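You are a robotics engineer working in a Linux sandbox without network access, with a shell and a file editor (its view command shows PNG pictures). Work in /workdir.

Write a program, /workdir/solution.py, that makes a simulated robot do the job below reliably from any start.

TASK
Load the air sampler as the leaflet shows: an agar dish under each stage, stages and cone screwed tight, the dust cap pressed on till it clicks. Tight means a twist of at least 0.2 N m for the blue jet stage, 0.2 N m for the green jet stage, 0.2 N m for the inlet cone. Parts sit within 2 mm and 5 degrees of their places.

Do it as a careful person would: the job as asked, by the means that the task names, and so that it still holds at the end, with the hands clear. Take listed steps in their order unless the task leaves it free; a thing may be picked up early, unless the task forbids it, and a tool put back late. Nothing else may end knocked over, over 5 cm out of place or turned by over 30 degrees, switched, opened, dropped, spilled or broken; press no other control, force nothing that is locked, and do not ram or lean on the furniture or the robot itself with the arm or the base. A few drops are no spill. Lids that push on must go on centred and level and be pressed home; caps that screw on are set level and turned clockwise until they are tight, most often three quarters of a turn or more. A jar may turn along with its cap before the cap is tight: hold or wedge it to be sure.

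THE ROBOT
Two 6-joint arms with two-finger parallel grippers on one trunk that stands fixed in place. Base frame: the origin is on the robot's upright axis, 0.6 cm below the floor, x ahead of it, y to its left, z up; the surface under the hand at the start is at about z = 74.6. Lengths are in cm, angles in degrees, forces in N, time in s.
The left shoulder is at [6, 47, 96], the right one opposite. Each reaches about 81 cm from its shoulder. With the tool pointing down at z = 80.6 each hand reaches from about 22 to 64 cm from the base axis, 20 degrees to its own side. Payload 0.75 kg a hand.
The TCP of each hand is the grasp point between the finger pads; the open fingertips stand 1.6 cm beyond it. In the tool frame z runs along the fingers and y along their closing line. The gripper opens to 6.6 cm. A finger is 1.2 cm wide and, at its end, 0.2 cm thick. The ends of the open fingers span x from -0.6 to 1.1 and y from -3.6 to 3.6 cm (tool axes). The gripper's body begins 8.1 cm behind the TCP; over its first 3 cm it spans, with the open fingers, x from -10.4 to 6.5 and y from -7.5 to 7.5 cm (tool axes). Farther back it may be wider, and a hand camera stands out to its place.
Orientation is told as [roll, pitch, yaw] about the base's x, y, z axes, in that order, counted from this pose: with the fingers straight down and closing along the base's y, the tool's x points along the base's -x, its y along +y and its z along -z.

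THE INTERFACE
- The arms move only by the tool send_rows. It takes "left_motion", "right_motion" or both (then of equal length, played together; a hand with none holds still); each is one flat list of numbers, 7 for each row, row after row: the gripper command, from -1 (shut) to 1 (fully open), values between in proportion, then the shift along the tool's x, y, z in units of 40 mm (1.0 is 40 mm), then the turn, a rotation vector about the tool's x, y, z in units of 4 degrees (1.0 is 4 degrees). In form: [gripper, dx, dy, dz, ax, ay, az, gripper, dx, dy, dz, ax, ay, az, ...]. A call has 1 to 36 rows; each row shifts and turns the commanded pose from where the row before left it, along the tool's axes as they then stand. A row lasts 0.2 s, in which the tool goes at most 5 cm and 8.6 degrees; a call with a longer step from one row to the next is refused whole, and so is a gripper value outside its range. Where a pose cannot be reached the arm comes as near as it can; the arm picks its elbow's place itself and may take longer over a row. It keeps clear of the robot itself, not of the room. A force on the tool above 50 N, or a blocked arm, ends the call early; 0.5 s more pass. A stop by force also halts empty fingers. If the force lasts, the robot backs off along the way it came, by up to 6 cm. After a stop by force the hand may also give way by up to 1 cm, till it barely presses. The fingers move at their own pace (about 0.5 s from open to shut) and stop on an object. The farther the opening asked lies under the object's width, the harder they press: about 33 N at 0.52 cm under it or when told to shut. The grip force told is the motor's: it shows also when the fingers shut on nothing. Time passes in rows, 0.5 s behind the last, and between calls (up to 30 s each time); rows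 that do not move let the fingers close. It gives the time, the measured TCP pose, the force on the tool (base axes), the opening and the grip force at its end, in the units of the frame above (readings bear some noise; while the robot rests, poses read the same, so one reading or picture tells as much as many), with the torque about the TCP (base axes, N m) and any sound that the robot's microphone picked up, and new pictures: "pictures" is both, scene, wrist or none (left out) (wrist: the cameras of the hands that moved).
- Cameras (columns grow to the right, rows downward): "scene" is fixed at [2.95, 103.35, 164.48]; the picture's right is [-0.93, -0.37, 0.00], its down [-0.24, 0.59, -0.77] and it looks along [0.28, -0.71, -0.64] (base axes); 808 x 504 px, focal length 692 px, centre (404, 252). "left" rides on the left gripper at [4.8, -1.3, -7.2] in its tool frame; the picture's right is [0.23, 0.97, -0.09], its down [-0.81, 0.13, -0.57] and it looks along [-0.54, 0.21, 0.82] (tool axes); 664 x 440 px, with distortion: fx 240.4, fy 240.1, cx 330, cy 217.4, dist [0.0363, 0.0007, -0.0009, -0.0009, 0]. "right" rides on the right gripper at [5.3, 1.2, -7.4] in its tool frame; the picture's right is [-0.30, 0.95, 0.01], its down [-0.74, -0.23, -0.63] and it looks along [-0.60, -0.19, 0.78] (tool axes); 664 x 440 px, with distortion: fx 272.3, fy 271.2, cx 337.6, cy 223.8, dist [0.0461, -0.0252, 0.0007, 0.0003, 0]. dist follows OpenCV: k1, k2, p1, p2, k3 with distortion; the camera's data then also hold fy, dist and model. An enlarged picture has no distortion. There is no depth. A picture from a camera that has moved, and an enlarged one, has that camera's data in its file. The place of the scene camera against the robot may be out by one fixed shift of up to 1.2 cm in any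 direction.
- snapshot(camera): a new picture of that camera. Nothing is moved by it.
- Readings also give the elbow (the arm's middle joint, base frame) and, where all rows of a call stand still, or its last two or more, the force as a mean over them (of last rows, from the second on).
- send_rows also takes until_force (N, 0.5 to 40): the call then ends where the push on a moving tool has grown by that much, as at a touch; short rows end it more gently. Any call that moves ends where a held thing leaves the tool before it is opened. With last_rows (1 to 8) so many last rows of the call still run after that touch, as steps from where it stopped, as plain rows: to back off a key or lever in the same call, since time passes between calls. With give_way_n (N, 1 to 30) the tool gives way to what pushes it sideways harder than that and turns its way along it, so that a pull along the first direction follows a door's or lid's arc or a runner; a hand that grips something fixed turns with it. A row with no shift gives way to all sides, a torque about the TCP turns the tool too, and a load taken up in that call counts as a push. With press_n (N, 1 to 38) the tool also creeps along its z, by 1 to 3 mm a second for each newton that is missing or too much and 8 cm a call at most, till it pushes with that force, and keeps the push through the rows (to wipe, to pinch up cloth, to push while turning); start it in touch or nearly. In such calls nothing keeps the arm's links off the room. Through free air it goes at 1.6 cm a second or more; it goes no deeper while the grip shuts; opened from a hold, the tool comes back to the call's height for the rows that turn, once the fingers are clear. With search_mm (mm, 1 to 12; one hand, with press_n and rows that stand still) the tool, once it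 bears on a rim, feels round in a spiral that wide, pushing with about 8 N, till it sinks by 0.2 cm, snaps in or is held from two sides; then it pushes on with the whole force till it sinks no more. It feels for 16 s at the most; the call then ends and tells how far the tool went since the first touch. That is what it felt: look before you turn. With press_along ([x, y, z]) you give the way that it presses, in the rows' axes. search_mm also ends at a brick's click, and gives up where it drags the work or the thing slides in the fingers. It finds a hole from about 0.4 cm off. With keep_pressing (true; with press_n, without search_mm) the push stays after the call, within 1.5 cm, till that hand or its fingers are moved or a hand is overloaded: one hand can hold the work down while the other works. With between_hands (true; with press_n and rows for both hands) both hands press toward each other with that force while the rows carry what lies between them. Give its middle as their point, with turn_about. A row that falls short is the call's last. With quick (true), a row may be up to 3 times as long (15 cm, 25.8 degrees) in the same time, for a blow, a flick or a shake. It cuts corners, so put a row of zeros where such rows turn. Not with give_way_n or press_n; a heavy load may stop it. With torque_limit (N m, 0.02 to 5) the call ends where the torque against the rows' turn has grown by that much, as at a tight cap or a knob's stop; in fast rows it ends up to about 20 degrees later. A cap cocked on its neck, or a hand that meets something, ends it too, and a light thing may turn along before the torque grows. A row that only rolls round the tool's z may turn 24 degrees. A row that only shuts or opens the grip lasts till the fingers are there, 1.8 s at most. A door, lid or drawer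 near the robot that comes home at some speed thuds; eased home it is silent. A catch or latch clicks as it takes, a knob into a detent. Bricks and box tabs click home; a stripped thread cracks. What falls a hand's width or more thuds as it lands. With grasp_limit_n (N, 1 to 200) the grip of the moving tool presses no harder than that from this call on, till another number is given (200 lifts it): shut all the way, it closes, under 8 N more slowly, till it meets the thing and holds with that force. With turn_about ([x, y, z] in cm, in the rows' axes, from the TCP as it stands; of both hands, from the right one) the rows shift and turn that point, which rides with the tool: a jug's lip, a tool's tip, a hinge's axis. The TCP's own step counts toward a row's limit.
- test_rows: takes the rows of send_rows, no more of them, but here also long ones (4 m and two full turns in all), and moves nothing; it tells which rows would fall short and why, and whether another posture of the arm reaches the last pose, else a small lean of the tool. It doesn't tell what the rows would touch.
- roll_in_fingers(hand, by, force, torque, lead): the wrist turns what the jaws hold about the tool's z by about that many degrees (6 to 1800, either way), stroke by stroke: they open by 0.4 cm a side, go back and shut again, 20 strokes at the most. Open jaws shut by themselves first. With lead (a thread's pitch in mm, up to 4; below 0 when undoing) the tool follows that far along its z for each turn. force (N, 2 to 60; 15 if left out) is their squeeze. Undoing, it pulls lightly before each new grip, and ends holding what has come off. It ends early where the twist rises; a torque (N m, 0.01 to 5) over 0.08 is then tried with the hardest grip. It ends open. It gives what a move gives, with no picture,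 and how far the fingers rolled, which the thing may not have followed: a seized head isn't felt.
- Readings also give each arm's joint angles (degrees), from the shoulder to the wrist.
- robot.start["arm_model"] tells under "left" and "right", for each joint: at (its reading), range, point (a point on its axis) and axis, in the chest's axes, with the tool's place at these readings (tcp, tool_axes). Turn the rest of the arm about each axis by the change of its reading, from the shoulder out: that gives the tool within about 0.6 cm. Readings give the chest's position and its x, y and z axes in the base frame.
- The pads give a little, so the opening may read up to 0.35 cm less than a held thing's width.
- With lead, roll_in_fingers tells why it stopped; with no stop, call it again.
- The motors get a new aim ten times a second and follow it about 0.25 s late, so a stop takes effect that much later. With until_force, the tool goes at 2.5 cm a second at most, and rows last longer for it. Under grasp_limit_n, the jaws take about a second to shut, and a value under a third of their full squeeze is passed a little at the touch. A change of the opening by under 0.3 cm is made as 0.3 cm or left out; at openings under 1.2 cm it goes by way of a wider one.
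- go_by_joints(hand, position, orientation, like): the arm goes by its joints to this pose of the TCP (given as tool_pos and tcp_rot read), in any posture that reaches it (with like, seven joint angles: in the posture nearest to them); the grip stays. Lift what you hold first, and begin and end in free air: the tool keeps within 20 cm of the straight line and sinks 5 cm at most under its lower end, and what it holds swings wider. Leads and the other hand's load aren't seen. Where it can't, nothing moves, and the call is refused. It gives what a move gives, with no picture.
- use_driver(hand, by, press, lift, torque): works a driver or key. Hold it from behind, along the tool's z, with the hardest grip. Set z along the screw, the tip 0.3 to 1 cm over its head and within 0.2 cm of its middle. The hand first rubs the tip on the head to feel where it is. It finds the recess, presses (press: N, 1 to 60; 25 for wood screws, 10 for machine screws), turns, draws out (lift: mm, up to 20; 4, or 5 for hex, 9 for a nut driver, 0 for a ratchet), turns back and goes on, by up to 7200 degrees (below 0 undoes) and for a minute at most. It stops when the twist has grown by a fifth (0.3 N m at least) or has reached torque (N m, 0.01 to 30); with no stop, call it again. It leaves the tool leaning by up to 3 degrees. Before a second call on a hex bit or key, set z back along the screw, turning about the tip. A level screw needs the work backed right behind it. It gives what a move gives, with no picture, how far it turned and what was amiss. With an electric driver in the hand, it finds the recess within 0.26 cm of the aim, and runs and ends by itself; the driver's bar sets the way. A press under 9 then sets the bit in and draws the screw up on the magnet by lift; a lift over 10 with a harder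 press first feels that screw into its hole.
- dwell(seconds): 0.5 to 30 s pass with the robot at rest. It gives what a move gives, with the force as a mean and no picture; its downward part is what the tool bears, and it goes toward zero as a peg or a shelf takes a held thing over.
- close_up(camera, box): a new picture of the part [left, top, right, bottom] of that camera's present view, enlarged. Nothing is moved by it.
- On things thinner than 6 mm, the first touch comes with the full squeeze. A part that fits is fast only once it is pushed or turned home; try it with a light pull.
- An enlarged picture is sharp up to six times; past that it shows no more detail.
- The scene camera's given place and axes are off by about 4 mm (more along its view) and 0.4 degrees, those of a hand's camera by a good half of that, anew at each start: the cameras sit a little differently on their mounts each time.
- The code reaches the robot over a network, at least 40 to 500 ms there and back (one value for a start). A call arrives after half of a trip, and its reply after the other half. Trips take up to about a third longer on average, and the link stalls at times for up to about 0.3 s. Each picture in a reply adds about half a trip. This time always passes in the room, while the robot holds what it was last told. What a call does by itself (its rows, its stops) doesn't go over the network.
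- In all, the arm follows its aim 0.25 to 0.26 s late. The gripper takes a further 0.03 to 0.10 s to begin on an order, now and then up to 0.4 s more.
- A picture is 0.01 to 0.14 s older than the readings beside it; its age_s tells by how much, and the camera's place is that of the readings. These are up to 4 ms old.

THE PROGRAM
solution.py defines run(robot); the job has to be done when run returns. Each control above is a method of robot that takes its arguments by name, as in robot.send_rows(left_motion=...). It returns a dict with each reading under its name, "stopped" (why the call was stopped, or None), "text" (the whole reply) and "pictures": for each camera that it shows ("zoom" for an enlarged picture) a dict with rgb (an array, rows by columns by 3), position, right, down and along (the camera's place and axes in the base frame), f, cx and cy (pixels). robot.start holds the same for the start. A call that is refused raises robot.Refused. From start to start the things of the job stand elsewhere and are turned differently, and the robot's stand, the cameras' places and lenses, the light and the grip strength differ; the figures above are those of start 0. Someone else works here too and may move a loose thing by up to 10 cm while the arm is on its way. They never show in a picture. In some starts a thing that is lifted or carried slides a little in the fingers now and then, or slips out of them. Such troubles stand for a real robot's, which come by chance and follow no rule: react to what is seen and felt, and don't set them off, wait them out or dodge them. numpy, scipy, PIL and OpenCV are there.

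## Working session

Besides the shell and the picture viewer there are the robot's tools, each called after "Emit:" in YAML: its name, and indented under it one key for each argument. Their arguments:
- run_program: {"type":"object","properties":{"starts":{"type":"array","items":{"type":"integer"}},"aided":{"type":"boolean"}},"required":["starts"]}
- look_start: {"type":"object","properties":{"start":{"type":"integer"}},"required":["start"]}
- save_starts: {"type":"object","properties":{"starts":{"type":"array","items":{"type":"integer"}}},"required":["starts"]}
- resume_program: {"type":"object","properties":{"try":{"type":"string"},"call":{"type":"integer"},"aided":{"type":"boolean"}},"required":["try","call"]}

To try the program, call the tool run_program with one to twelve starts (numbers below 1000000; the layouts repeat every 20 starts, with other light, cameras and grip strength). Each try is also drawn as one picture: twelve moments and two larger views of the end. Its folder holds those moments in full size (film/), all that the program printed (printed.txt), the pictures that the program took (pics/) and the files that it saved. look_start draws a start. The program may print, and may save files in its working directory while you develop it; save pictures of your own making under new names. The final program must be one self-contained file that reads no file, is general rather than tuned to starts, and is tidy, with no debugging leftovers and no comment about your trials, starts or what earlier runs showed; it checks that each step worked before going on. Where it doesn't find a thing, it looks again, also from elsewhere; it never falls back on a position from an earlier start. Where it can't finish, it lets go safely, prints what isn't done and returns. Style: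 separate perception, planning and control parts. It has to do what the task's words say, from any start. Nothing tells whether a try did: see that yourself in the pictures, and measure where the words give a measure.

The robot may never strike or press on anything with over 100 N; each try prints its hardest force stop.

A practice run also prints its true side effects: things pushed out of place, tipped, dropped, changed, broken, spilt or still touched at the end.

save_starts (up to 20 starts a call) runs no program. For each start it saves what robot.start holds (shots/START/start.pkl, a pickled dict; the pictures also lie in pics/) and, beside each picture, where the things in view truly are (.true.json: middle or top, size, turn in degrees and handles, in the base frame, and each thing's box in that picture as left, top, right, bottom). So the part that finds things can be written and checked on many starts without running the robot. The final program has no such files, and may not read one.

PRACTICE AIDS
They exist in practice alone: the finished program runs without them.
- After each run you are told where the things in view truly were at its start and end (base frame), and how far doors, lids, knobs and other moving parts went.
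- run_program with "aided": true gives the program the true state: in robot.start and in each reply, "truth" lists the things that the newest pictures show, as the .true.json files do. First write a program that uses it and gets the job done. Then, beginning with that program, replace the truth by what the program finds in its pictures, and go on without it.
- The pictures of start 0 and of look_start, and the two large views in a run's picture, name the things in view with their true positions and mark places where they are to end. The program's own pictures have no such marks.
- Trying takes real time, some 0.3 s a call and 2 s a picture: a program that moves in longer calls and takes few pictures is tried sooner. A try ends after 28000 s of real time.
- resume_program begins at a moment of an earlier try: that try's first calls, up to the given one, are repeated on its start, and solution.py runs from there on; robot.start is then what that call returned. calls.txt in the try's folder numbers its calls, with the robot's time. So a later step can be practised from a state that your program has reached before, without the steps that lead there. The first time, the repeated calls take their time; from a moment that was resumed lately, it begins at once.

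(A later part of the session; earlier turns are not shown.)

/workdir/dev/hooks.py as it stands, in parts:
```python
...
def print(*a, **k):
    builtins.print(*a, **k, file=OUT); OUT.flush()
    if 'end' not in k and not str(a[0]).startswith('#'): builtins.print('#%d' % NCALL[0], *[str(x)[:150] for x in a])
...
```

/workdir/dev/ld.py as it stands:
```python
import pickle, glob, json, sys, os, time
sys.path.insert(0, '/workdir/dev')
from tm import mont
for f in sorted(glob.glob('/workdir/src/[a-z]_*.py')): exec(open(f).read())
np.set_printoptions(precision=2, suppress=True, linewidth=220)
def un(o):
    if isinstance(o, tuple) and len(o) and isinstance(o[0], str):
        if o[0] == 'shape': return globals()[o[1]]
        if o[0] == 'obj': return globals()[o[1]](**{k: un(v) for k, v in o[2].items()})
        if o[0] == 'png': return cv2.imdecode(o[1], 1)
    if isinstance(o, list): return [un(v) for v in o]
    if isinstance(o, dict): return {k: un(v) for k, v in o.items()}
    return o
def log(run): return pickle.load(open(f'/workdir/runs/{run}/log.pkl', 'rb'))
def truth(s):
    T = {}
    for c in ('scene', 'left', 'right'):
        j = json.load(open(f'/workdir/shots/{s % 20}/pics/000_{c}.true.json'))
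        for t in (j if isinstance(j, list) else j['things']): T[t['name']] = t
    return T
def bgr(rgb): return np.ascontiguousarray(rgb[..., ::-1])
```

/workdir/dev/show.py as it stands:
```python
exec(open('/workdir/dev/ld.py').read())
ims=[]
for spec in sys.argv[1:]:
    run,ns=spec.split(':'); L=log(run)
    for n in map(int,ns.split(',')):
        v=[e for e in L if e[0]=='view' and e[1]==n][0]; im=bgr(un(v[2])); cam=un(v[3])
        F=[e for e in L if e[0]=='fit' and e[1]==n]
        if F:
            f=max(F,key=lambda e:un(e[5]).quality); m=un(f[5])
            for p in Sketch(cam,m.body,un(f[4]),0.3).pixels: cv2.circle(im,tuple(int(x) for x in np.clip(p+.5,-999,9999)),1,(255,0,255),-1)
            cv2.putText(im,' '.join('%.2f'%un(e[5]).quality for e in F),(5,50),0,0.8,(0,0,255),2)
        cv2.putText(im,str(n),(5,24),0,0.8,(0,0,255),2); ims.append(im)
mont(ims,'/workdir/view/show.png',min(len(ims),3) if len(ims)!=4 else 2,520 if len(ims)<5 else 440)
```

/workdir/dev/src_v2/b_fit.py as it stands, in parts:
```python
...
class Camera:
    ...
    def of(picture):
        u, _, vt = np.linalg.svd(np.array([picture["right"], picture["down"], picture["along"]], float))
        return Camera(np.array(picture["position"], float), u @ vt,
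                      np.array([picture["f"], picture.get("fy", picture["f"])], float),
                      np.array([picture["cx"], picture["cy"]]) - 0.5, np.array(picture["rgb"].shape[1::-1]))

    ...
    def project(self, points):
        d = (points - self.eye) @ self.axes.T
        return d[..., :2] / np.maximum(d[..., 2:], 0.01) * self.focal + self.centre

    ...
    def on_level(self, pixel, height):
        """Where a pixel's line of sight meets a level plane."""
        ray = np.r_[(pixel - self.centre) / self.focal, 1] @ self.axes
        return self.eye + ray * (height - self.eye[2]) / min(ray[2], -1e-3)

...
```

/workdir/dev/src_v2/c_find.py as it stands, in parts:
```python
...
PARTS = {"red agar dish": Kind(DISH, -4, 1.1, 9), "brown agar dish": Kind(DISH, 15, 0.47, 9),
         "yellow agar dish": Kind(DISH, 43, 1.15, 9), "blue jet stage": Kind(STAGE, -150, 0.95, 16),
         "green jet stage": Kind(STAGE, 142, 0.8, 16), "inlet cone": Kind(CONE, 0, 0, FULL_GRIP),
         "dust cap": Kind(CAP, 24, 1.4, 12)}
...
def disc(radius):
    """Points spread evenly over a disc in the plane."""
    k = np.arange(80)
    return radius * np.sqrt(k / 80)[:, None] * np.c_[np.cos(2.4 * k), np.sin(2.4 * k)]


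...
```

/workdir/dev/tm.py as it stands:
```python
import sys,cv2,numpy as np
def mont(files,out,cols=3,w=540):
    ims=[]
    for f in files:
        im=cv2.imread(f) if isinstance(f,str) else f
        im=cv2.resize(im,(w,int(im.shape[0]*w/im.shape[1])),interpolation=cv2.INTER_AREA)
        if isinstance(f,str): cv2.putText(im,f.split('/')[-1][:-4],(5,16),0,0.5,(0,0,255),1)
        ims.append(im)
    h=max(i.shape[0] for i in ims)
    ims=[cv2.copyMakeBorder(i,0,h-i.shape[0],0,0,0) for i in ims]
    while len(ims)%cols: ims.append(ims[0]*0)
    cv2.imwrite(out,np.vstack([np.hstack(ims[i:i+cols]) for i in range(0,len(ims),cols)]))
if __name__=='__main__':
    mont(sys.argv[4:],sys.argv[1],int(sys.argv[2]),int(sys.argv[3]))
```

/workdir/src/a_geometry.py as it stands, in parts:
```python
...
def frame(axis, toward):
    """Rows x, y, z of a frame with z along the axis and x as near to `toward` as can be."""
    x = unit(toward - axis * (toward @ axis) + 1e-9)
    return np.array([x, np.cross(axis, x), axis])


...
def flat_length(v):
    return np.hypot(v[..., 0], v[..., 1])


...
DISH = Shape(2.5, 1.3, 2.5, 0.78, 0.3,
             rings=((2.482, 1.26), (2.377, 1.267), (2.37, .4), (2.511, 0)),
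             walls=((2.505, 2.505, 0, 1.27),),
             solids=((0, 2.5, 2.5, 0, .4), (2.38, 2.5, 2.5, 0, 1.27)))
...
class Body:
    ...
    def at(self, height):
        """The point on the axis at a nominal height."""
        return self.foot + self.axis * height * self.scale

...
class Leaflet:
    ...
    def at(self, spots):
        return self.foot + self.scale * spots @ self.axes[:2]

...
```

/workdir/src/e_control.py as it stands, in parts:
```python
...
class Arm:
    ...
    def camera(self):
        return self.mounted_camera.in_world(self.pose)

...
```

View /workdir/view/show.png

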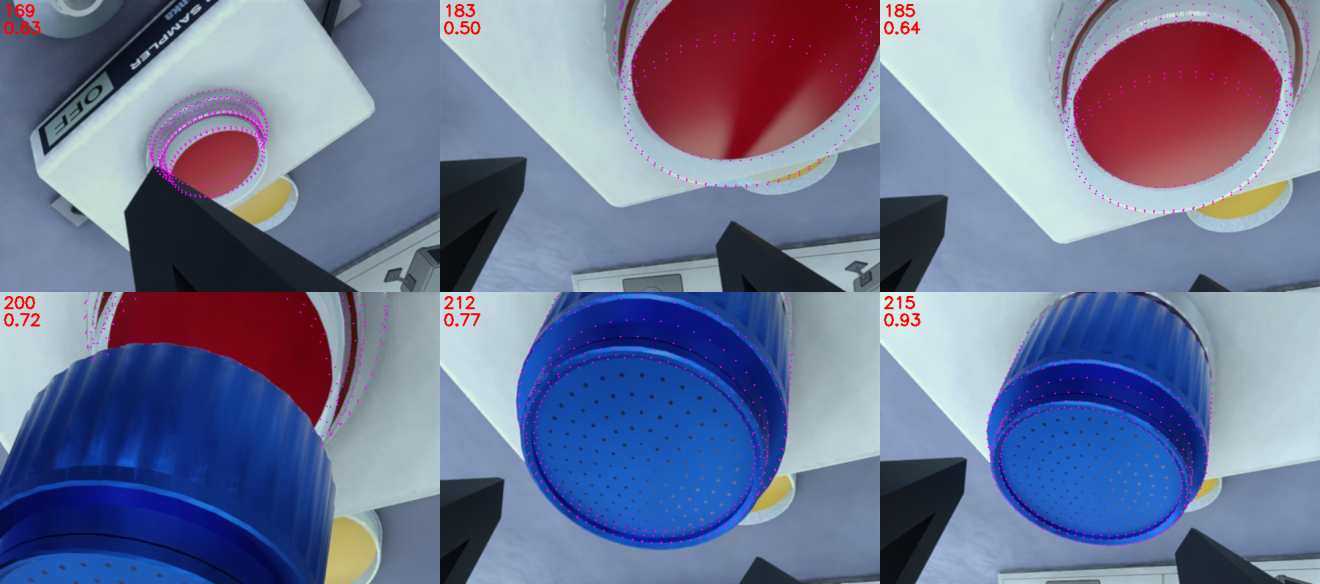

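```bash
cd /workdir && cat src/b_fit.py; sed -n 40,150p src/c_find.py
```

```text
# ======================================================================================
# Perception: cameras, edge fitting, and finding the things on the bench
# ======================================================================================

@dataclass(frozen=True)
class Camera:
    eye: np.ndarray
    axes: np.ndarray        # rows: right, down, along
    focal: np.ndarray
    centre: np.ndarray
    size: np.ndarray        # columns, rows

    @staticmethod
    def of(picture):
        u, _, vt = np.linalg.svd(np.array([picture["right"], picture["down"], picture["along"]], float))
        return Camera(np.array(picture["position"], float), u @ vt,
                      np.array([picture["f"], picture.get("fy", picture["f"])], float),
                      np.array([picture["cx"], picture["cy"]]) - 0.5, np.array(picture["rgb"].shape[1::-1]))

    def in_tool(self, pose):
        return replace(self, eye=pose.to_tool(self.eye), axes=self.axes @ pose.axes)

    def in_world(self, pose):
        return replace(self, eye=pose.to_world(self.eye), axes=self.axes @ pose.axes.T)

    def depth(self, points):
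        return (points - self.eye) @ self.axes[2]

    def pixels_per_cm(self, point):
        return self.focal[0] / self.depth(point)

    def project(self, points):
        d = (points - self.eye) @ self.axes.T
        return d[..., :2] / np.maximum(d[..., 2:], 0.01) * self.focal + self.centre

    def project_edges(self, points, tangents):
        """The pixels of edge points and the edges' normals there."""
        pixels = self.project(points)
        along = unit(self.project(points + 0.01 * tangents) - pixels + 1e-12)
        return pixels, np.stack([-along[..., 1], along[..., 0]], -1)

    def shows(self, points, border=0):
        pixels = self.project(points)
        return ((pixels >= border) & (pixels <= self.size - 1 - border)).all(-1)

    def on_level(self, pixel, height):
        """Where a pixel's line of sight meets a level plane."""
        ray = np.r_[(pixel - self.centre) / self.focal, 1] @ self.axes
        return self.eye + ray * (height - self.eye[2]) / min(ray[2], -1e-3)

    def box_round(self, point, radius):
        """The box of the picture that holds a ball, or None if its middle is out of view."""
        if self.depth(point) < 2 or not self.shows(point):
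            return None
        right, down, _ = frame(unit(point - self.eye), self.axes[0])
        t = np.linspace(0, 2 * np.pi, 16)[:, None]
        rim = self.project(point + radius * (np.cos(t) * right + np.sin(t) * down))
        low, high = np.maximum(rim.min(0), 0), np.minimum(rim.max(0), self.size)
        extent = self.size * np.clip(((high - low) / self.size).max(), 1 / 7, 1)
        corner = np.clip((low + high - extent) / 2, 0, self.size - extent)
        return [int(round(v)) for v in (*corner, *(corner + extent))]


class View:
    """An undistorted picture with its camera, and its edges sorted by direction."""
    DIRECTIONS = 12

    def __init__(self, rgb, camera):
        self.rgb, self.camera = rgb, camera
        self.smooth = cv2.GaussianBlur(16 * np.sqrt(rgb.astype(np.float32) + 12), (0, 0), 1.0)
        gx, gy = cv2.Sobel(self.smooth, -1, 1, 0), cv2.Sobel(self.smooth, -1, 0, 1)
        xx, yy, xy = (gx * gx).sum(2), (gy * gy).sum(2), (gx * gy).sum(2)
        angle = 0.5 * np.arctan2(2 * xy, xx - yy)
        strength = np.sqrt(0.5 * (xx + yy + np.hypot(xx - yy, 2 * xy)))
        self.grain = max(np.percentile(strength[rgb.min(2) < 250], 35), 1.5)
        dx, dy = ((8 * strength * f(angle)).astype(np.int16) for f in (np.cos, np.sin))
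        edge = cv2.Canny(dx, dy, 8 * 3 * self.grain, 8 * 6 * self.grain, L2gradient=True) > 0
        n = self.DIRECTIONS
        slot = angle / np.pi * n
        blank = [~(edge & (np.abs((slot - k + n / 2) % n - n / 2) < 1.2)) for k in range(n)]
        self.gaps = np.array([cv2.distanceTransform(b.astype(np.uint8), cv2.DIST_L2, 3) for b in blank])
        self.gaps[:, [0, -1], :] = self.gaps[:, :, [0, -1]] = 30

    def gap_to_edge(self, pixels, normals):
        """How many pixels lie between each pixel and the nearest edge with that normal."""
        slot = np.round(np.arctan2(normals[..., 1], normals[..., 0]) / np.pi * self.DIRECTIONS).astype(int)
        at = np.clip(pixels + 0.5, 0, self.camera.size - 1).astype(int)
        return self.gaps[slot % self.DIRECTIONS, at[..., 1], at[..., 0]]

    def step_to_edge(self, pixels, normals, reach):
        """The signed step along each normal to the likeliest edge, and a weight from 0 to 1."""
        t = np.arange(-reach - 1, reach + 1.01, 0.5)
        at = (pixels[:, None] + normals[:, None] * t[:, None]).astype(np.float32)
        strip = cv2.remap(self.smooth, at[..., 0], at[..., 1], cv2.INTER_CUBIC, borderMode=cv2.BORDER_REPLICATE)
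        slope = 8 * np.linalg.norm(strip[:, 2:] - strip[:, :-2], axis=2) / self.grain
        t, before, peak, after = t[2:-2], slope[:, :-2], slope[:, 1:-1], slope[:, 2:]
        merit = ((peak >= before) & (peak > after) & (peak > 2)) * np.sqrt(np.minimum(peak, 12))
        best = (merit * np.exp(-2 * (t / reach) ** 2)).argmax(1)
        pick = np.arange(len(best)), best
        fine = 0.25 * (after - before)[pick] / np.maximum((2 * peak - before - after)[pick], 1e-6)
        return t[best] + np.clip(fine, -.25, .25), (merit[pick] > 0) * np.minimum(peak[pick] / 6, 1)


@dataclass(frozen=True)
class Doubt:
    """How far a guess may be out: across the line of sight, along it, and in tilt."""
    across: float
    along: float
    tilt: float

    @property
    def spread(self):
        return np.array([self.across, self.across, self.along, self.tilt, self.tilt])


@dataclass(frozen=True)
class Match:
    body: Body
    quality: float      # the share of the outline in sight that lies on edges of the picture


class Sketch:
    """A body's visible outline in a picture, and how it moves with three shifts and two tilts."""
    SIGHT_STEPS = np.r_[np.geomspace(0.04, 1.0, 20), np.arange(1.15, 9, 0.15)]

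    def __init__(self, camera, body, blockers, spacing):
        points, tangents = body.outline(camera.eye, spacing)
        sight = points[:, None] + unit(camera.eye - points)[:, None] * self.SIGHT_STEPS[:, None]
        facing = ~body.contains(sight).any(1)
        seen = facing & camera.shows(points, 3)
        for blocker in blockers:
            seen &= ~blocker.contains(sight).any(1)
        self.share_seen = seen.sum() / max(facing.sum(), 1)
        keep = seen if seen.sum() >= 10 else np.ones_like(seen)
        points, tangents = points[keep], tangents[keep]
        self.body, self.pivot = body, points.mean(0)
        look = unit(self.pivot - camera.eye)
        self.shifts, self.hinges = frame(look, body.axis), frame(body.axis, look)[:2]
        self.pixels, self.normals = camera.project_edges(points, tangents)
        moves = list(self.shifts) + [np.radians(1) * np.cross(h, points - self.pivot) for h in self.hinges]
        self.slopes = np.array([(camera.project(points + 0.01 * m) - self.pixels) / 0.01 for m in moves])

    def moved(self, step):
        rotation = turn(step[3:] @ self.hinges)
        foot = self.pivot + rotation @ (self.body.foot - self.pivot) + step[:3] @ self.shifts
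        return replace(self.body, foot=foot, axis=rotation @ self.body.axis)

    def step_to(self, other):
        return np.r_[self.shifts @ (other.middle - self.body.middle),
                     np.degrees(self.hinges @ np.cross(self.body.axis, other.axis))]

    def score(self, view, steps, tolerance):
        gaps = view.gap_to_edge(self.pixels + np.tensordot(steps, self.slopes, 1), self.normals)
        return (1 / (1 + (gaps / max(tolerance * view.camera.pixels_per_cm(self.pivot), 1)) ** 2)).mean(1)


def rough_places(view, guess, doubt, blockers, count):
    """The best few distinct shifts of the guess, from a search over a grid."""
    sketch = Sketch(view.camera, guess, blockers, 0.45)
    pitch = max(0.12, doubt.across / 22)
    side = np.arange(-round(doubt.across / pitch), round(doubt.across / pitch) + 1) * pitch
    layers = int(round(doubt.along / (0.04 * view.camera.depth(guess.middle))))
    depths = np.arange(-layers, layers + 1) * doubt.along / (layers + 0.5)
    steps = np.stack(np.meshgrid(side, side, depths, [0], [0]), -1).reshape(-1, 5)
    scores = sketch.score(view, steps, 0.13)
    places = []
    while len(places) < count and scores.max() > 0:
        best = steps[scores.argmax()]
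        places.append(sketch.moved(best))
        scores[flat_length(steps - best) < 0.3] = 0
    return places


def close_in(view, body, guess, doubt, blockers):
    """Narrows a rough place down by a random search that shrinks round its best samples."""
    random = np.random.default_rng(0)
    depth = view.camera.depth(body.middle)
    spread = np.diag(np.minimum(doubt.spread * 0.6, [.15, .15, .025 * depth, 90, 90]) ** 2)
    for tolerances in ((.12, .1), (.08, .06, .05, .04)):
        sketch, best = Sketch(view.camera, body, blockers, 0.3), np.zeros(5)
        for tolerance in tolerances:
            steps = np.vstack([best, random.multivariate_normal(best, spread, 500)])
            stray = np.maximum(np.abs(steps - sketch.step_to(guess)) / doubt.spread - 1, 0)
            elite = steps[np.argsort(0.1 * (stray ** 2).sum(1) - sketch.score(view, steps, tolerance))[:20]]
            best = elite[0]
            spread = (elite - best).T @ (elite - best) / 24 + np.diag([.01, .01, .02, .1, .1]) ** 2
        body = sketch.moved(best)
    return body


def polish(view, body, guess, doubt, blockers):
    """Lays the outline on the nearest edges by robust least squares."""
    density = view.camera.pixels_per_cm(body.middle)
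    prior = np.diag((4 / doubt.spread) ** 2)
    for tolerances in ((.06, .05), (.04, .03, .03)):
        sketch, step = Sketch(view.camera, body, blockers, 0.12), np.zeros(5)
        slopes = (sketch.slopes * sketch.normals).sum(-1).T
        for tolerance in tolerances:
            pixels = sketch.pixels + np.tensordot(step, sketch.slopes, 1)
            miss, trust = view.step_to_edge(pixels, sketch.normals, max(2.5, round(2 * tolerance * density)))
            miss = miss + slopes @ step
            for _ in range(4):
                weight = trust / (1 + ((miss - slopes @ step) / max(tolerance * density, .7)) ** 2) ** 2
                step = np.linalg.solve(slopes.T @ (slopes * weight[:, None]) + prior,
                                       slopes.T @ (weight * miss) + prior @ sketch.step_to(guess))
        body = sketch.moved(step)
    gaps = view.gap_to_edge(sketch.pixels + np.tensordot(step, sketch.slopes, 1), sketch.normals)
    return Match(body, np.mean(gaps < max(0.045 * density, 1.5)) * min(1.0, sketch.share_seen / 0.35))


def fit_body(view, guess, doubt, blockers=()):
    """The place near a guess where the body's outline lies best on the picture's edges."""
    best = Match(guess, 0.0)
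    for rough in rough_places(view, guess, doubt, blockers, 4):
        match = polish(view, close_in(view, rough, guess, doubt, blockers), guess, doubt, blockers)
        best = max(best, match, key=lambda m: m.quality)
        if best.quality > 0.9:
            break
    return best


def fit_fingers(view, fingers):
    """The shift that lays the fingers' outline on the picture's edges, and the share that fits."""
    points, tangents = fingers.outline()
    _, normals = view.camera.project_edges(points, tangents)
    shift = np.zeros(3)
    for reach, tolerance in ((0.8, 4.0), (0.12, 1.5)):
        side = np.linspace(-reach, reach, 17)
        shifts = shift + np.stack(np.meshgrid(side, side, side), -1).reshape(-1, 3)
        gaps = view.gap_to_edge(view.camera.project(points + shifts[:, None]), normals)
        shift = shifts[(1 / (1 + (gaps / tolerance) ** 2)).mean(1).argmax()]
    pixels = view.camera.project(points + shift)
    miss, trust = view.step_to_edge(pixels, normals, 5)
    fit = least_squares(lambda s: trust * (((view.camera.project(points + s) - pixels) * normals).sum(1) - miss),
                        shift, loss="soft_l1")
    return fit.x, np.mean(view.gap_to_edge(view.camera.project(points + fit.x), normals) < 3)



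def assign(names, samples):
    """Gives each name the index of the sample (a shape and a tint) that suits it, if one does."""
    worst = 25.0
    costs = np.full((len(names), len(samples)), worst)
    for (row, name), (column, (shape, tint)) in itertools.product(enumerate(names), enumerate(samples)):
        if shape is PARTS[name].shape:
            costs[row, column] = min(tint_mismatch(tint, PARTS[name]), worst)
    return {names[row]: column for row, column in zip(*linear_sum_assignment(costs)) if costs[row, column] < worst}


def rectify(view, camera):
    """The picture as another camera at the same place would show it."""
    pixels = np.stack(np.meshgrid(*map(np.arange, camera.size)), -1)
    rays = np.dstack([(pixels - camera.centre) / camera.focal, np.ones(pixels.shape[:2])]) @ camera.axes
    source = view.camera.project(camera.eye + rays).astype(np.float32)
    return View(cv2.remap(view.rgb, source, None, cv2.INTER_CUBIC, borderValue=(255, 255, 255)), camera)


def find_circles(view, middle, reach):
    """The middles of level circles near a point, as they would lie at its height; the clearest first."""
    density, border = 7, 40
    eye, side = view.camera.eye, int(2 * reach * density)
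    above = Camera(eye, np.diag([1.0, -1, -1]), np.full(2, density * (eye - middle)[2]),
                   side / 2 + border + density * (eye - middle)[:2] * [1, -1], np.full(2, side + 2 * border))
    nearness = 1 / (1 + (rectify(view, above).gaps / 1.3) ** 2)
    score = np.zeros((side, side), np.float32)
    for radius in np.arange(6, border - 2, 0.7):
        total = np.zeros_like(score)
        for k in range(2 * View.DIRECTIONS):
            angle = np.pi * k / View.DIRECTIONS
            left, top = (border + int(round(radius * f(angle))) for f in (np.cos, np.sin))
            total += nearness[k % View.DIRECTIONS, top:top + side, left:left + side]
        score = np.maximum(score, total / (2 * View.DIRECTIONS))
    circles = []
    while score.max() > 0.62 and len(circles) < 14:
        pixel = cv2.minMaxLoc(score)[3]
        circles.append(above.on_level(np.array(pixel) + border, middle[2]))
        cv2.circle(score, pixel, int(3.2 * density), 0, -1)
    return circles


def identify(view, middle, scale, blockers, grey):
    """The upright body that best explains a circle, and its tint; its size in the picture tells its distance."""
    candidates = []
    for shape, circle_height in ((DISH, 1.0), (STAGE, 3.0), (CAP, 1.4), (CONE, 3.8), (SOCKET, 1.4)):
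        rise = circle_height + Sampler.HEIGHT * (shape is SOCKET)
        circle = view.camera.on_level(view.camera.project(middle), middle[2] + rise)
        match = fit_body(view, Body(shape, circle - circle_height * Z, Z, scale), Doubt(1.8, 7, 4), blockers)
        tint = tint_of(view, match.body, grey)
        plausible = abs(tint) < 0.35 if shape is SOCKET else bool(assign(list(PARTS), [(shape, tint)]))
        candidates.append((match.quality - 0.2 * (not plausible), match.body, tint))
    score, body, tint = max(candidates, key=lambda candidate: candidate[0])
    return (body, tint) if score > 0.66 else None


def fit_housing(view, socket):
    """The sampler round a socket, turned so that its top edges lie on those of the picture."""
    def score(sampler):
        points, tangents = sampler.top_edges()
        gaps = view.gap_to_edge(*view.camera.project_edges(points, tangents))
        return np.mean(1 / (1 + (gaps / (0.3 * view.camera.pixels_per_cm(socket.foot))) ** 2))

    return max((Sampler(socket, heading) for heading in range(-90, 90)), key=score)


def find_leaflet(view, table):
    """The leaflet whose lines lie best on the picture's edges, and the share of them that does."""
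    camera, random, ranked = view.camera, np.random.default_rng(0), []
    places = np.stack(np.meshgrid(np.arange(50, 90), np.arange(-45, 45), [table]), -1).reshape(-1, 3)
    for heading, scale in itertools.product(range(-24, 25, 4), (0.93, 1.0, 1.07, 1.14)):
        points, tangents = Leaflet(np.zeros(3), heading, scale).outline(5)
        gaps = view.gap_to_edge(*camera.project_edges(places[:, None] + points, tangents))
        scores = (1 / (1 + (gaps / 4) ** 2)).mean(1)
        ranked.append((scores.max(), *places[scores.argmax()], heading, scale))

    def score(values, tolerance):
        points, tangents = Leaflet(values[:3], *values[3:]).outline(2)
        return np.mean(1 / (1 + (view.gap_to_edge(*camera.project_edges(points, tangents)) / tolerance) ** 2))

    def refine(values):
        for spread in np.geomspace(1.5, 0.1, 6):
            tries = values + random.normal(size=(40, 5)) * spread * [.6, .6, .5, 2.5, .02]
            values = max([values, *tries], key=lambda v: score(v, 1.5 + 2 * spread))
        return values

    best = max((refine(np.array(row[1:])) for row in sorted(ranked)[-3:]), key=lambda v: score(v, 2))
    return Leaflet(best[:3], *best[3:]), score(best, 2)


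def read_leaflet(view, leaflet):
    """The parts in the order of the leaflet's panels, or None if a panel can't be made out."""
    panels = {2: DISH, 3: STAGE, 4: DISH, 5: STAGE, 6: DISH}
    paper = leaflet.at(np.vstack([leaflet.panel(n) + (-3, 0) + disc(0.7) for n in panels]))
    columns, rows = np.clip(view.camera.project(paper), 0, view.camera.size - 1).astype(int).T
    grey = 0.38 * np.median(view.rgb[rows, columns], axis=0)
    samples = [(shape, tint_at(view, leaflet.at(leaflet.panel(n) + disc(1) * (1, 0.35)), grey))
               for n, shape in panels.items()]
    found = assign(list(PARTS), samples)
    if len(found) == len(panels):
        return [*sorted(found, key=found.get), "inlet cone", "dust cap"]
    return None
```

```bash
cd /workdir && cat > dev/views.py <<'E'
exec(open('/workdir/dev/ld.py').read())
L=log(sys.argv[1]); a,b=int(sys.argv[2]),int(sys.argv[3]); out=''
for v in [e for e in L if e[0]=='view' and a<=e[1]<=b]:
    F=[un(e[5]) for e in L if e[0]=='fit' and e[1]==v[1]]
    if not F: out+='\n%d W %s:'%(v[1],un(v[3]).eye.round().astype(int)); continue
    m=max(F,key=lambda m:m.quality); nm=[k for k in ('SOCKET','STAGE','DISH','CONE','CAP') if globals()[k] is m.body.shape]
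    out+=' %d %s %.2f (%.0f,%.0f)'%(v[1],nm[0][:2] if nm else 'T',m.quality,*m.body.foot[:2])
print(out)
E
python3 dev/views.py 018_start105 0 78; python3 dev/views.py 018_start113 0 45
```

```text
1 W [ 39  32 109]:
3 W [ 22  -6 113]:
6 W [ 35  20 110]: 7 CO 0.96 (32,12) 8 DI 0.93 (57,6) 9 CA 0.91 (43,29) 10 DI 0.92 (53,13) 11 DI 0.86 (43,14)
14 W [ 35 -21 110]: 15 ST 0.91 (55,-24) 16 DI 0.95 (60,5) 17 ST 0.89 (41,-6)
20 W [ 31  44 109]: 21 DI 0.96 (39,23)
24 W [ 31 -44 109]:
27 W [ 47  30 110]: 28 DI 0.96 (54,13) 29 CA 0.56 (54,4) 30 CA 0.38 (71,21)
33 W [ 47 -30 110]: 34 ST 0.92 (57,-23)
36 W [ 44 -16 106]: 37 DI 0.95 (59,7) 38 DI 0.92 (56,14) 39 CA 0.55 (56,15) 40 CA 0.58 (73,1)
43 W [ 44  16 106]: 44 DI 0.94 (57,6) 45 DI 0.94 (54,13) 46 CA 0.62 (72,23) 47 CA 0.52 (54,8) 48 CA 0.65 (72,23) 49 CA 0.49 (72,-2)
51 W [ 23  16 109]: 52 CO 0.91 (31,13) 53 DI 0.93 (36,24) 54 SO 0.77 (42,13) 56 SO 0.89 (45,15) 58 SO 0.75 (44,16)
60 W [ 21  15 108]: 62 T 0.81 (45,15)
63 W [ 35  20 109]: 64 CO 0.98 (33,15) 65 CA 0.91 (45,32) 66 DI 0.90 (59,9) 67 DI 0.93 (55,16)
69 W [ 47  30 109]: 70 DI 0.98 (55,16) 71 SO 0.51 (55,15)
74 W [ 35 -20 109]: 75 DI 0.94 (60,6) 76 ST 0.92 (56,-24) 77 ST 0.89 (41,-6)

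1 W [ 35  40 111]:
3 W [ 34 -46 111]:
6 W [ 35  20 110]: 7 CO 0.87 (42,25) 8 DI 0.92 (49,15)
11 W [ 35 -20 109]:
14 W [ 31  43 109]: 15 DI 0.90 (42,60) 16 CO 0.92 (41,25) 17 ST 0.87 (51,56) 18 ST 0.85 (54,39) 19 ST 0.76 (38,49) 21 SO 0.79 (36,48) 23 SO 0.69 (37,48)
25 W [ 13  48 110]:
27 W [ 13  57 110]:
29 W [ 13  39 110]:
32 W [ 13  66 109]:
35 W [ 13  30 110]:
38 W [ 13  52 110]:
40 W [ 13  44 110]:
```

View /workdir/runs/018_start113/film.png

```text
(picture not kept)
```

```bash
cd /workdir && python3 - <<'E'
exec(open('/workdir/dev/ld.py').read())
for s in range(20):
    T=truth(s); s0=pickle.load(open(f'/workdir/shots/{s}/start.pkl','rb'))
    print(s,[ (k[:4],v['centre'][:2],v['yaw']) for k,v in T.items() if 'leaflet' in k or 'sampler' in k], np.round(s0['left_tool_pos']),np.round(s0['right_tool_pos']),np.round(s0['pictures']['scene']['position']))
print([(k[:6],v['centre'][:2],v['yaw']) for k,v in truth(13).items()])
for r in ('017_start113','018_start113'):
    L=log(r); e=[e for e in L if e[0]=='view'][:2]; print([un(x[3]).eye for x in e])
E
ls runs/018_start113 runs/018_start113/pics | head -20
```

```text
0 [('leaf', [72.5, 12.8], -96.0)] [ 38.  33. 101.] [ 35.  -4. 103.] [  3. 103. 164.]
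1 [] [ 31.  16. 111.] [ 28.  -8. 106.] [ 23. -56. 157.]
2 [] [ 33.  12. 102.] [ 32. -72. 100.] [  9. -70. 173.]
3 [] [ 33.  12. 102.] [ 37. -20. 100.] [ -5. -54. 192.]
4 [] [ 35.   8. 104.] [ 33. -14. 106.] [ 16. -81. 139.]
5 [] [ 35.  23. 103.] [ 35.  -3. 101.] [ 28. -59. 145.]
6 [] [ 38.  43. 108.] [35. -0. 98.] [  9.  81. 134.]
7 [] [ 36.  32. 104.] [ 35.  -5. 101.] [ 24. 148. 174.]
8 [] [ 33.  14. 106.] [ 33. -13. 102.] [-16. -34. 144.]
9 [] [34. 10. 98.] [ 34. -25. 110.] [ 37. -76. 142.]
10 [] [42. 77. 99.] [ 27. -11. 108.] [ 42.  83. 177.]
11 [] [34.  8. 98.] [ 36. -28. 105.] [ 17. 120. 181.]
12 [] [35.  3. 97.] [ 40. -41. 103.] [ 35.  62. 135.]
13 [] [ 33.  13. 103.] [ 32. -14. 103.] [ 29. -69. 152.]
14 [] [ 34.  25. 103.] [ 28.  -8. 105.] [  6. -72. 134.]
15 [] [ 35.   3. 101.] [ 31. -28. 110.] [  11. -102.  159.]
16 [] [ 38.  23. 106.] [35. -7. 98.] [ 27.  80. 142.]
17 [('leaf', [77.0, -15.7], -93.0)] [34. 10. 97.] [ 36. -21. 101.] [ -1. -63. 192.]
18 [] [ 34.  24. 102.] [ 35.  -7. 103.] [ 35. 112. 155.]
19 [] [ 34.   8. 100.] [ 31. -17. 106.] [ 25.  93. 153.]
[('brown ', [58.8, 1.8], -70.0), ('yellow', [36.2, -41.1], 41.0), ('red ag', [37.7, 3.2], 113.0), ('blue j', [49.8, -26.0], -80.0), ('green ', [61.1, -25.3], 127.0), ('inlet ', [38.2, -21.3], -153.0), ('orange', [53.7, 23.5], -153.0)]
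[array([ 28.62,   8.18, 110.52]), array([ 27.83, -10.65, 105.55])]
[array([ 34.93,  39.96, 110.95]), array([ 34.05, -45.95, 110.93])]
runs/018_start113:
calls.txt
film
film.png
log.pkl
pics
printed.txt
solution.py
trace.txt

runs/018_start113/pics:
000_left.json
000_left.png
000_right.json
000_right.png
000_scene.json
000_scene.png
001_zoom.json
001_zoom.png
003_zoom.json
```

Emit:
save_starts:
  starts: [113,33,53,73,93,133,153,173,21,22,23,24,25,26,27,28,29,30,31,32]

```text
shots/113: start.pkl, pics/000_scene.true.json, pics/000_right.true.json, pics/000_left.true.json
shots/33: start.pkl, pics/000_scene.true.json, pics/000_right.true.json, pics/000_left.true.json
shots/53: start.pkl, pics/000_scene.true.json, pics/000_right.true.json, pics/000_left.true.json
shots/73: start.pkl, pics/000_scene.true.json, pics/000_right.true.json, pics/000_left.true.json
shots/93: start.pkl, pics/000_scene.true.json, pics/000_right.true.json, pics/000_left.true.json
shots/133: start.pkl, pics/000_scene.true.json, pics/000_right.true.json, pics/000_left.true.json
shots/153: start.pkl, pics/000_scene.true.json, pics/000_right.true.json, pics/000_left.true.json
shots/173: start.pkl, pics/000_scene.true.json, pics/000_right.true.json, pics/000_left.true.json
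shots/21: start.pkl, pics/000_scene.true.json, pics/000_right.true.json, pics/000_left.true.json
shots/22: start.pkl, pics/000_scene.true.json, pics/000_right.true.json, pics/000_left.true.json
shots/23: start.pkl, pics/000_scene.true.json, pics/000_right.true.json, pics/000_left.true.json
shots/24: start.pkl, pics/000_scene.true.json, pics/000_right.true.json, pics/000_left.true.json
shots/25: start.pkl, pics/000_scene.true.json, pics/000_right.true.json, pics/000_left.true.json
shots/26: start.pkl, pics/000_scene.true.json, pics/000_right.true.json, pics/000_left.true.json
shots/27: start.pkl, pics/000_scene.true.json, pics/000_right.true.json, pics/000_left.true.json
shots/28: start.pkl, pics/000_scene.true.json, pics/000_right.true.json, pics/000_left.true.json
shots/29: start.pkl, pics/000_scene.true.json, pics/000_right.true.json, pics/000_left.true.json
shots/30: start.pkl, pics/000_scene.true.json, pics/000_right.true.json, pics/000_left.true.json
shots/31: start.pkl, pics/000_scene.true.json, pics/000_right.true.json, pics/000_left.true.json
shots/32: start.pkl, pics/000_scene.true.json, pics/000_right.true.json, pics/000_left.true.json
```

```bash
cd /workdir && sed -i 's/shots\/{s % 20}\/pics/shots\/{s if os.path.exists(f"\/workdir\/shots\/{s}") else s % 20}\/pics/' dev/ld.py && sed -n 16,22p dev/ld.py && cat > dev/stands.py <<'E'
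exec(open('/workdir/dev/ld.py').read())
for s in sorted(map(int,os.listdir('/workdir/shots')),key=lambda s:(s%20,s)):
    if len(sys.argv)>1 and not eval(sys.argv[1]): continue
    T=truth(s); s0=pickle.load(open(f'/workdir/shots/{s}/start.pkl','rb')); c=Camera.of(s0['pictures']['scene'])
    P=np.array([v['centre'][:2] for k,v in T.items() if any(n in k for n in PARTS)])
    print(s,len(P),'mean',P.mean(0).round(),'cone',T.get('inlet cone',{}).get('centre'),'aim',c.on_level(c.centre,78)[:2].round(),np.round(s0['left_tool_pos'])[1],np.round(s0['right_tool_pos'])[1])
E
python3 dev/stands.py
```

```text
    T = {}
    for c in ('scene', 'left', 'right'):
        j = json.load(open(f'/workdir/shots/{s if os.path.exists(f"/workdir/shots/{s}") else s % 20}/pics/000_{c}.true.json'))
        for t in (j if isinstance(j, list) else j['things']): T[t['name']] = t
    return T
def bgr(rgb): return np.ascontiguousarray(rgb[..., ::-1])
0 7 mean [45. 15.] cone [54.6, 5.2, 77.2] aim [42.  7.] 33.0 -4.0
1 7 mean [45. -1.] cone [56.9, -11.6, 77.0] aim [43.  7.] 16.0 -8.0
21 7 mean [45. -1.] cone [56.9, -11.6, 77.0] aim [41. -2.] 16.0 -9.0
2 7 mean [50. -7.] cone [58.9, -16.4, 76.4] aim [51.  7.] 12.0 -72.0
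22 7 mean [50. -7.] cone [58.9, -16.4, 76.4] aim [ 55. -14.] 15.0 -20.0
3 7 mean [49. -2.] cone [54.8, -24.8, 76.6] aim [45.  0.] 12.0 -20.0
23 7 mean [49. -2.] cone [54.8, -24.8, 76.6] aim [47. -2.] 6.0 -18.0
4 7 mean [ 42. -11.] cone [51.7, -21.7, 76.7] aim [35. -6.] 8.0 -14.0
24 7 mean [ 42. -11.] cone [51.7, -21.7, 76.7] aim [ 35. -22.] 12.0 -16.0
5 7 mean [47.  9.] cone [33.1, 14.0, 76.2] aim [43. 12.] 23.0 -3.0
25 7 mean [47.  9.] cone [33.1, 14.0, 76.2] aim [53. -3.] 24.0 -8.0
6 7 mean [46. 15.] cone [51.5, -6.1, 76.8] aim [48. -6.] 43.0 -0.0
26 7 mean [46. 15.] cone [51.5, -6.1, 76.8] aim [49.  4.] 37.0 -3.0
7 7 mean [49. 14.] cone [62.1, 2.9, 76.7] aim [50.  1.] 32.0 -5.0
27 7 mean [49. 14.] cone [62.1, 2.9, 76.7] aim [47. 21.] 39.0 -1.0
8 7 mean [53.  4.] cone [61.2, 9.9, 76.5] aim [55.  9.] 14.0 -13.0
28 7 mean [53.  4.] cone [61.2, 9.9, 76.5] aim [47.  6.] 20.0 -11.0
9 7 mean [51. -7.] cone [62.9, -2.3, 76.4] aim [47. -5.] 10.0 -25.0
29 7 mean [51. -7.] cone [62.9, -2.3, 76.4] aim [46. -8.] 9.0 -24.0
10 7 mean [50. -3.] cone [40.2, -14.7, 77.7] aim [41. -9.] 77.0 -11.0
30 7 mean [50. -3.] cone [40.2, -14.7, 77.7] aim [47. 10.] 77.0 -21.0
11 7 mean [49. -7.] cone [51.3, -18.4, 77.1] aim [ 59. -22.] 8.0 -28.0
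31 7 mean [49. -7.] cone [51.3, -18.4, 77.1] aim [ 52. -20.] 9.0 -17.0
12 7 mean [ 47. -16.] cone [58.2, -19.4, 75.8] aim [ 49. -19.] 3.0 -41.0
32 7 mean [ 47. -16.] cone [58.2, -19.4, 75.8] aim [ 42. -18.] -0.0 -35.0
13 7 mean [ 48. -12.] cone [38.2, -21.3, 76.9] aim [52. -9.] 13.0 -14.0
33 7 mean [ 48. -12.] cone [38.2, -21.3, 76.9] aim [51. -9.] 16.0 -11.0
53 7 mean [ 48. -12.] cone [38.2, -21.3, 76.9] aim [45. -6.] 11.0 -11.0
73 7 mean [ 48. -12.] cone [38.2, -21.3, 76.9] aim [45. -7.] 16.0 -14.0
93 7 mean [ 48. -12.] cone [38.2, -21.3, 76.9] aim [45. -6.] 15.0 -17.0
113 7 mean [ 48. -12.] cone [38.3, -21.3, 76.9] aim [53. -7.] 10.0 -12.0
133 7 mean [ 48. -12.] cone [38.3, -21.3, 76.9] aim [45. -6.] 11.0 -17.0
153 7 mean [ 48. -12.] cone [38.2, -21.3, 76.9] aim [45. -7.] 12.0 -12.0
173 7 mean [ 48. -12.] cone [38.3, -21.3, 76.9] aim [46. -6.] 9.0 -16.0
14 7 mean [51.  0.] cone [64.8, -1.7, 76.6] aim [50.  8.] 25.0 -8.0
15 7 mean [49. -5.] cone [34.3, -4.8, 77.7] aim [43. -2.] 3.0 -28.0
16 7 mean [52.  8.] cone [39.3, -1.3, 76.8] aim [45. -6.] 23.0 -7.0
17 7 mean [ 53. -12.] cone [44.2, -29.9, 76.0] aim [57. -3.] 10.0 -21.0
18 7 mean [48. -2.] cone [56.1, -12.5, 76.5] aim [50. -3.] 24.0 -7.0
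19 7 mean [47. -8.] cone [29.3, -22.8, 76.4] aim [ 46. -22.] 8.0 -17.0
```

```bash
cd /workdir && grep -h "order" runs/01[5-8]*/trace.txt | sed -E 's/.*sampler/sampler/; s/ +/ /g' | cut -c1-100; python3 dev/show.py 018_start105:6,11,54,58,63 018_start113:19
```

```text
sampler [46.66 19.86 80.11] -1 leaflet [64.96 12.77 74.91] things 7
sampler [50.82 2.26 80.19] 1 leaflet [72.21 4.43 73.93] things 7
sampler [47.29 -2.32 79.99] -8 leaflet [ 69.49 -11.19 73.56] things 7
sampler [49.54 3.71 80.14] -5 leaflet [76.28 4.4 73.37] things 7
sampler [46.54 19.98 80.14] 0 leaflet [65.96 12.87 73.87] things 7
sampler [50.88 2.19 80.19] 1 leaflet [73.03 4.41 73.38] things 7
sampler [47.28 -2.27 80. ] -8 leaflet [ 70.38 -11.54 73.09] things 7
sampler [45.45 10.22 79.34] 1 leaflet [78.48 16.23 73.59] things 7
sampler [51.89 -8.85 80. ] -8 leaflet [76.47 -7.07 74. ] things 7
sampler [49.52 3.74 80.14] -4 leaflet [77.04 4.23 73.69] things 7
sampler [50.16 2.88 80.26] 3 leaflet [75.44 1.73 72.7 ] things 7
sampler [45.67 9.14 79.41] 0 leaflet [71.45 14.34 74.61] things 7
sampler [51.92 -8.84 79.99] -8 leaflet [76.16 -6.68 74.57] things 7
sampler [47.38 3.79 79.95] -1 leaflet [69.74 4.35 73.92] things 7
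sampler [50.05 2.91 80.29] 3 leaflet [75.4 1.87 73.15] things 7
sampler [49.89 -1.72 79.64] 2 leaflet [71.32 2.39 73.54] things 7
sampler [44.58 15.3 79.71] 8 leaflet [69.23 12.93 73.05] things 7
sampler [45.8 9.19 79.36] 0 leaflet [74.14 14.91 73.34] things 7
sampler [54.91 -6.67 80.29] 3 leaflet [78.52 -6.21 74.27] things 7
```

View /workdir/view/show.png

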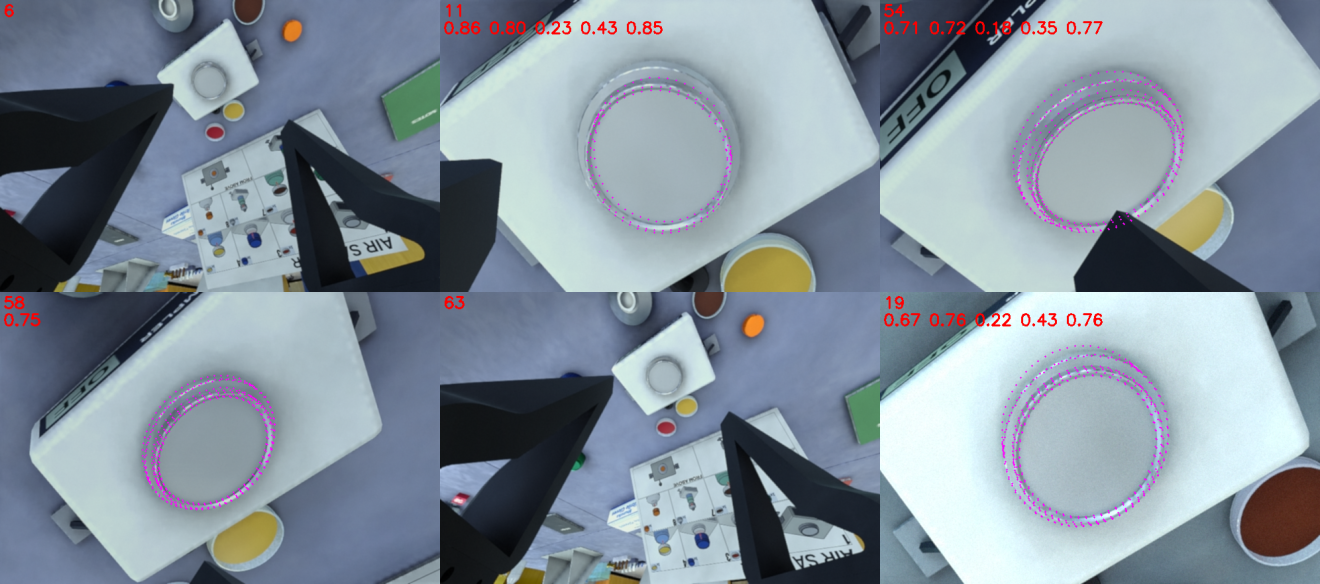

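```bash
cd /workdir && cat > dev/tints.py <<'E'
exec(open('/workdir/dev/ld.py').read())
R=[]
for d in sorted(glob.glob('/workdir/runs/0[1-9]*')):
    run=os.path.basename(d)
    if int(run[:3])<15: continue
    s=int(run.split('start')[1]); T={n:v for n in PARTS for k,v in truth(s%20).items() if n in k}
    L=log(run); F={}
    for e in L:
        if e[0]=='fit': F.setdefault(e[1],[]).append(e)
    for e in L:
        if e[0]!='view': continue
        if e[1] not in F: w=un(e[2]); grey=np.median(w[:len(w)//3],axis=(0,1)); full=np.median(w,axis=(0,1)); continue
        if len(F[e[1]])!=5: continue
        ms=[un(f[5]) for f in F[e[1]]]; m=max(ms,key=lambda m:m.quality); name=None
        if ms[4].quality>.72 and ms[4].body.foot[2]>77.5 and ms[4].quality>m.quality-.05: m=ms[4]; name='socket'
        elif m.quality>.8 and run!='018_start113':
            for n,v in T.items():
                if PARTS[n].shape is m.body.shape and flat_length(m.body.foot-v['centre'])<4: name=n
        if not name: continue
        class V: rgb=un(e[2]); camera=un(e[3])
        b=m.body; face=b.at(0.4 if b.shape is DISH else b.shape.height-.2); P=face+disc(.65*b.radius)@frame(b.axis,X)[:2]
        c,r=np.clip(V.camera.project(P)+.5,0,V.camera.size-1).astype(int).T
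        R.append((name,run,e[1],V.rgb[r,c],grey,full))
pickle.dump(R,open('/workdir/dev/tints.pkl','wb'))
E
python3 dev/tints.py; cat > dev/tints2.py <<'E'
import pickle,numpy as np
np.set_printoptions(precision=2,suppress=True,linewidth=200)
R=pickle.load(open('/workdir/dev/tints.pkl','rb')); W=np.exp(2j*np.pi*np.arange(3)/3)
for lab,f in (('table',lambda g:g),('half',lambda g:np.sqrt(g*g.mean())),('scalar',lambda g:g.mean()),('const',lambda g:135.)):
    print(lab)
    for n in sorted({r[0] for r in R}):
        t=np.array([np.median(r[3],0)/f(r[4])@W for r in R if r[0]==n])
        print('  ',n[:7].ljust(8),len(t),np.percentile(np.degrees(np.angle(t)),[0,10,50,90,100]).round(),np.percentile(abs(t),[0,10,50,90,100]))
E
python3 dev/tints2.py | grep -v "blue\|green"
```

```text
table
   brown a  70 [ 4.  8. 13. 19. 21.] [0.16 0.33 0.41 0.53 0.59]
   dust ca  62 [14. 15. 25. 27. 28.] [0.87 1.02 1.37 1.78 2.03]
   inlet c  75 [-165.  -99.  -11.   61.  169.] [0.01 0.03 0.07 0.12 0.26]
   red aga  61 [-11. -11.  -2.   4.   9.] [0.74 0.83 1.1  1.41 1.56]
   socket   23 [-148.   13.   18.   49.  147.] [0.02 0.11 0.16 0.26 1.18]
   yellow   79 [33. 35. 40. 44. 46.] [0.79 0.84 1.05 1.36 1.76]
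half
   brown a  70 [ 2.  6. 14. 18. 71.] [0.02 0.27 0.35 0.4  0.48]
   dust ca  62 [15. 16. 27. 30. 32.] [0.76 0.92 1.23 1.58 1.83]
   inlet c  75 [-180. -162. -145. -106.  176.] [0.05 0.07 0.1  0.14 0.16]
   red aga  61 [-13. -13.  -4.   2.   6.] [0.65 0.72 0.99 1.26 1.36]
   socket   23 [-170. -163.   36.  151.  179.] [0.02 0.02 0.04 0.1  1.31]
   yellow   79 [38. 38. 46. 48. 51.] [0.69 0.73 0.9  1.12 1.56]
scalar
   brown a  70 [-170.    1.   13.   17.   20.] [0.05 0.22 0.28 0.32 0.38]
   dust ca  62 [17. 18. 29. 34. 36.] [0.66 0.81 1.08 1.4  1.64]
   inlet c  75 [-170. -167. -152. -143. -140.] [0.15 0.19 0.24 0.27 0.3 ]
   red aga  61 [-17. -16.  -5.   0.   2.] [0.53 0.63 0.87 1.11 1.2 ]
   socket   23 [-170. -162. -136.  180.  180.] [0.07 0.11 0.16 0.26 1.45]
   yellow   79 [41. 43. 52. 57. 61.] [0.59 0.63 0.76 0.97 1.4 ]
const
   brown a  70 [-170.    1.   13.   17.   20.] [0.06 0.21 0.28 0.38 0.41]
   dust ca  62 [17. 18. 29. 34. 36.] [0.9  0.95 1.09 1.29 1.36]
   inlet c  75 [-170. -167. -152. -143. -140.] [0.16 0.18 0.23 0.28 0.36]
   red aga  61 [-17. -16.  -5.   0.   2.] [0.51 0.69 0.96 1.13 1.29]
   socket   23 [-170. -162. -136.  180.  180.] [0.08 0.12 0.17 0.27 1.12]
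   yellow   79 [41. 43. 52. 57. 61.] [0.62 0.69 0.76 0.99 1.07]
```

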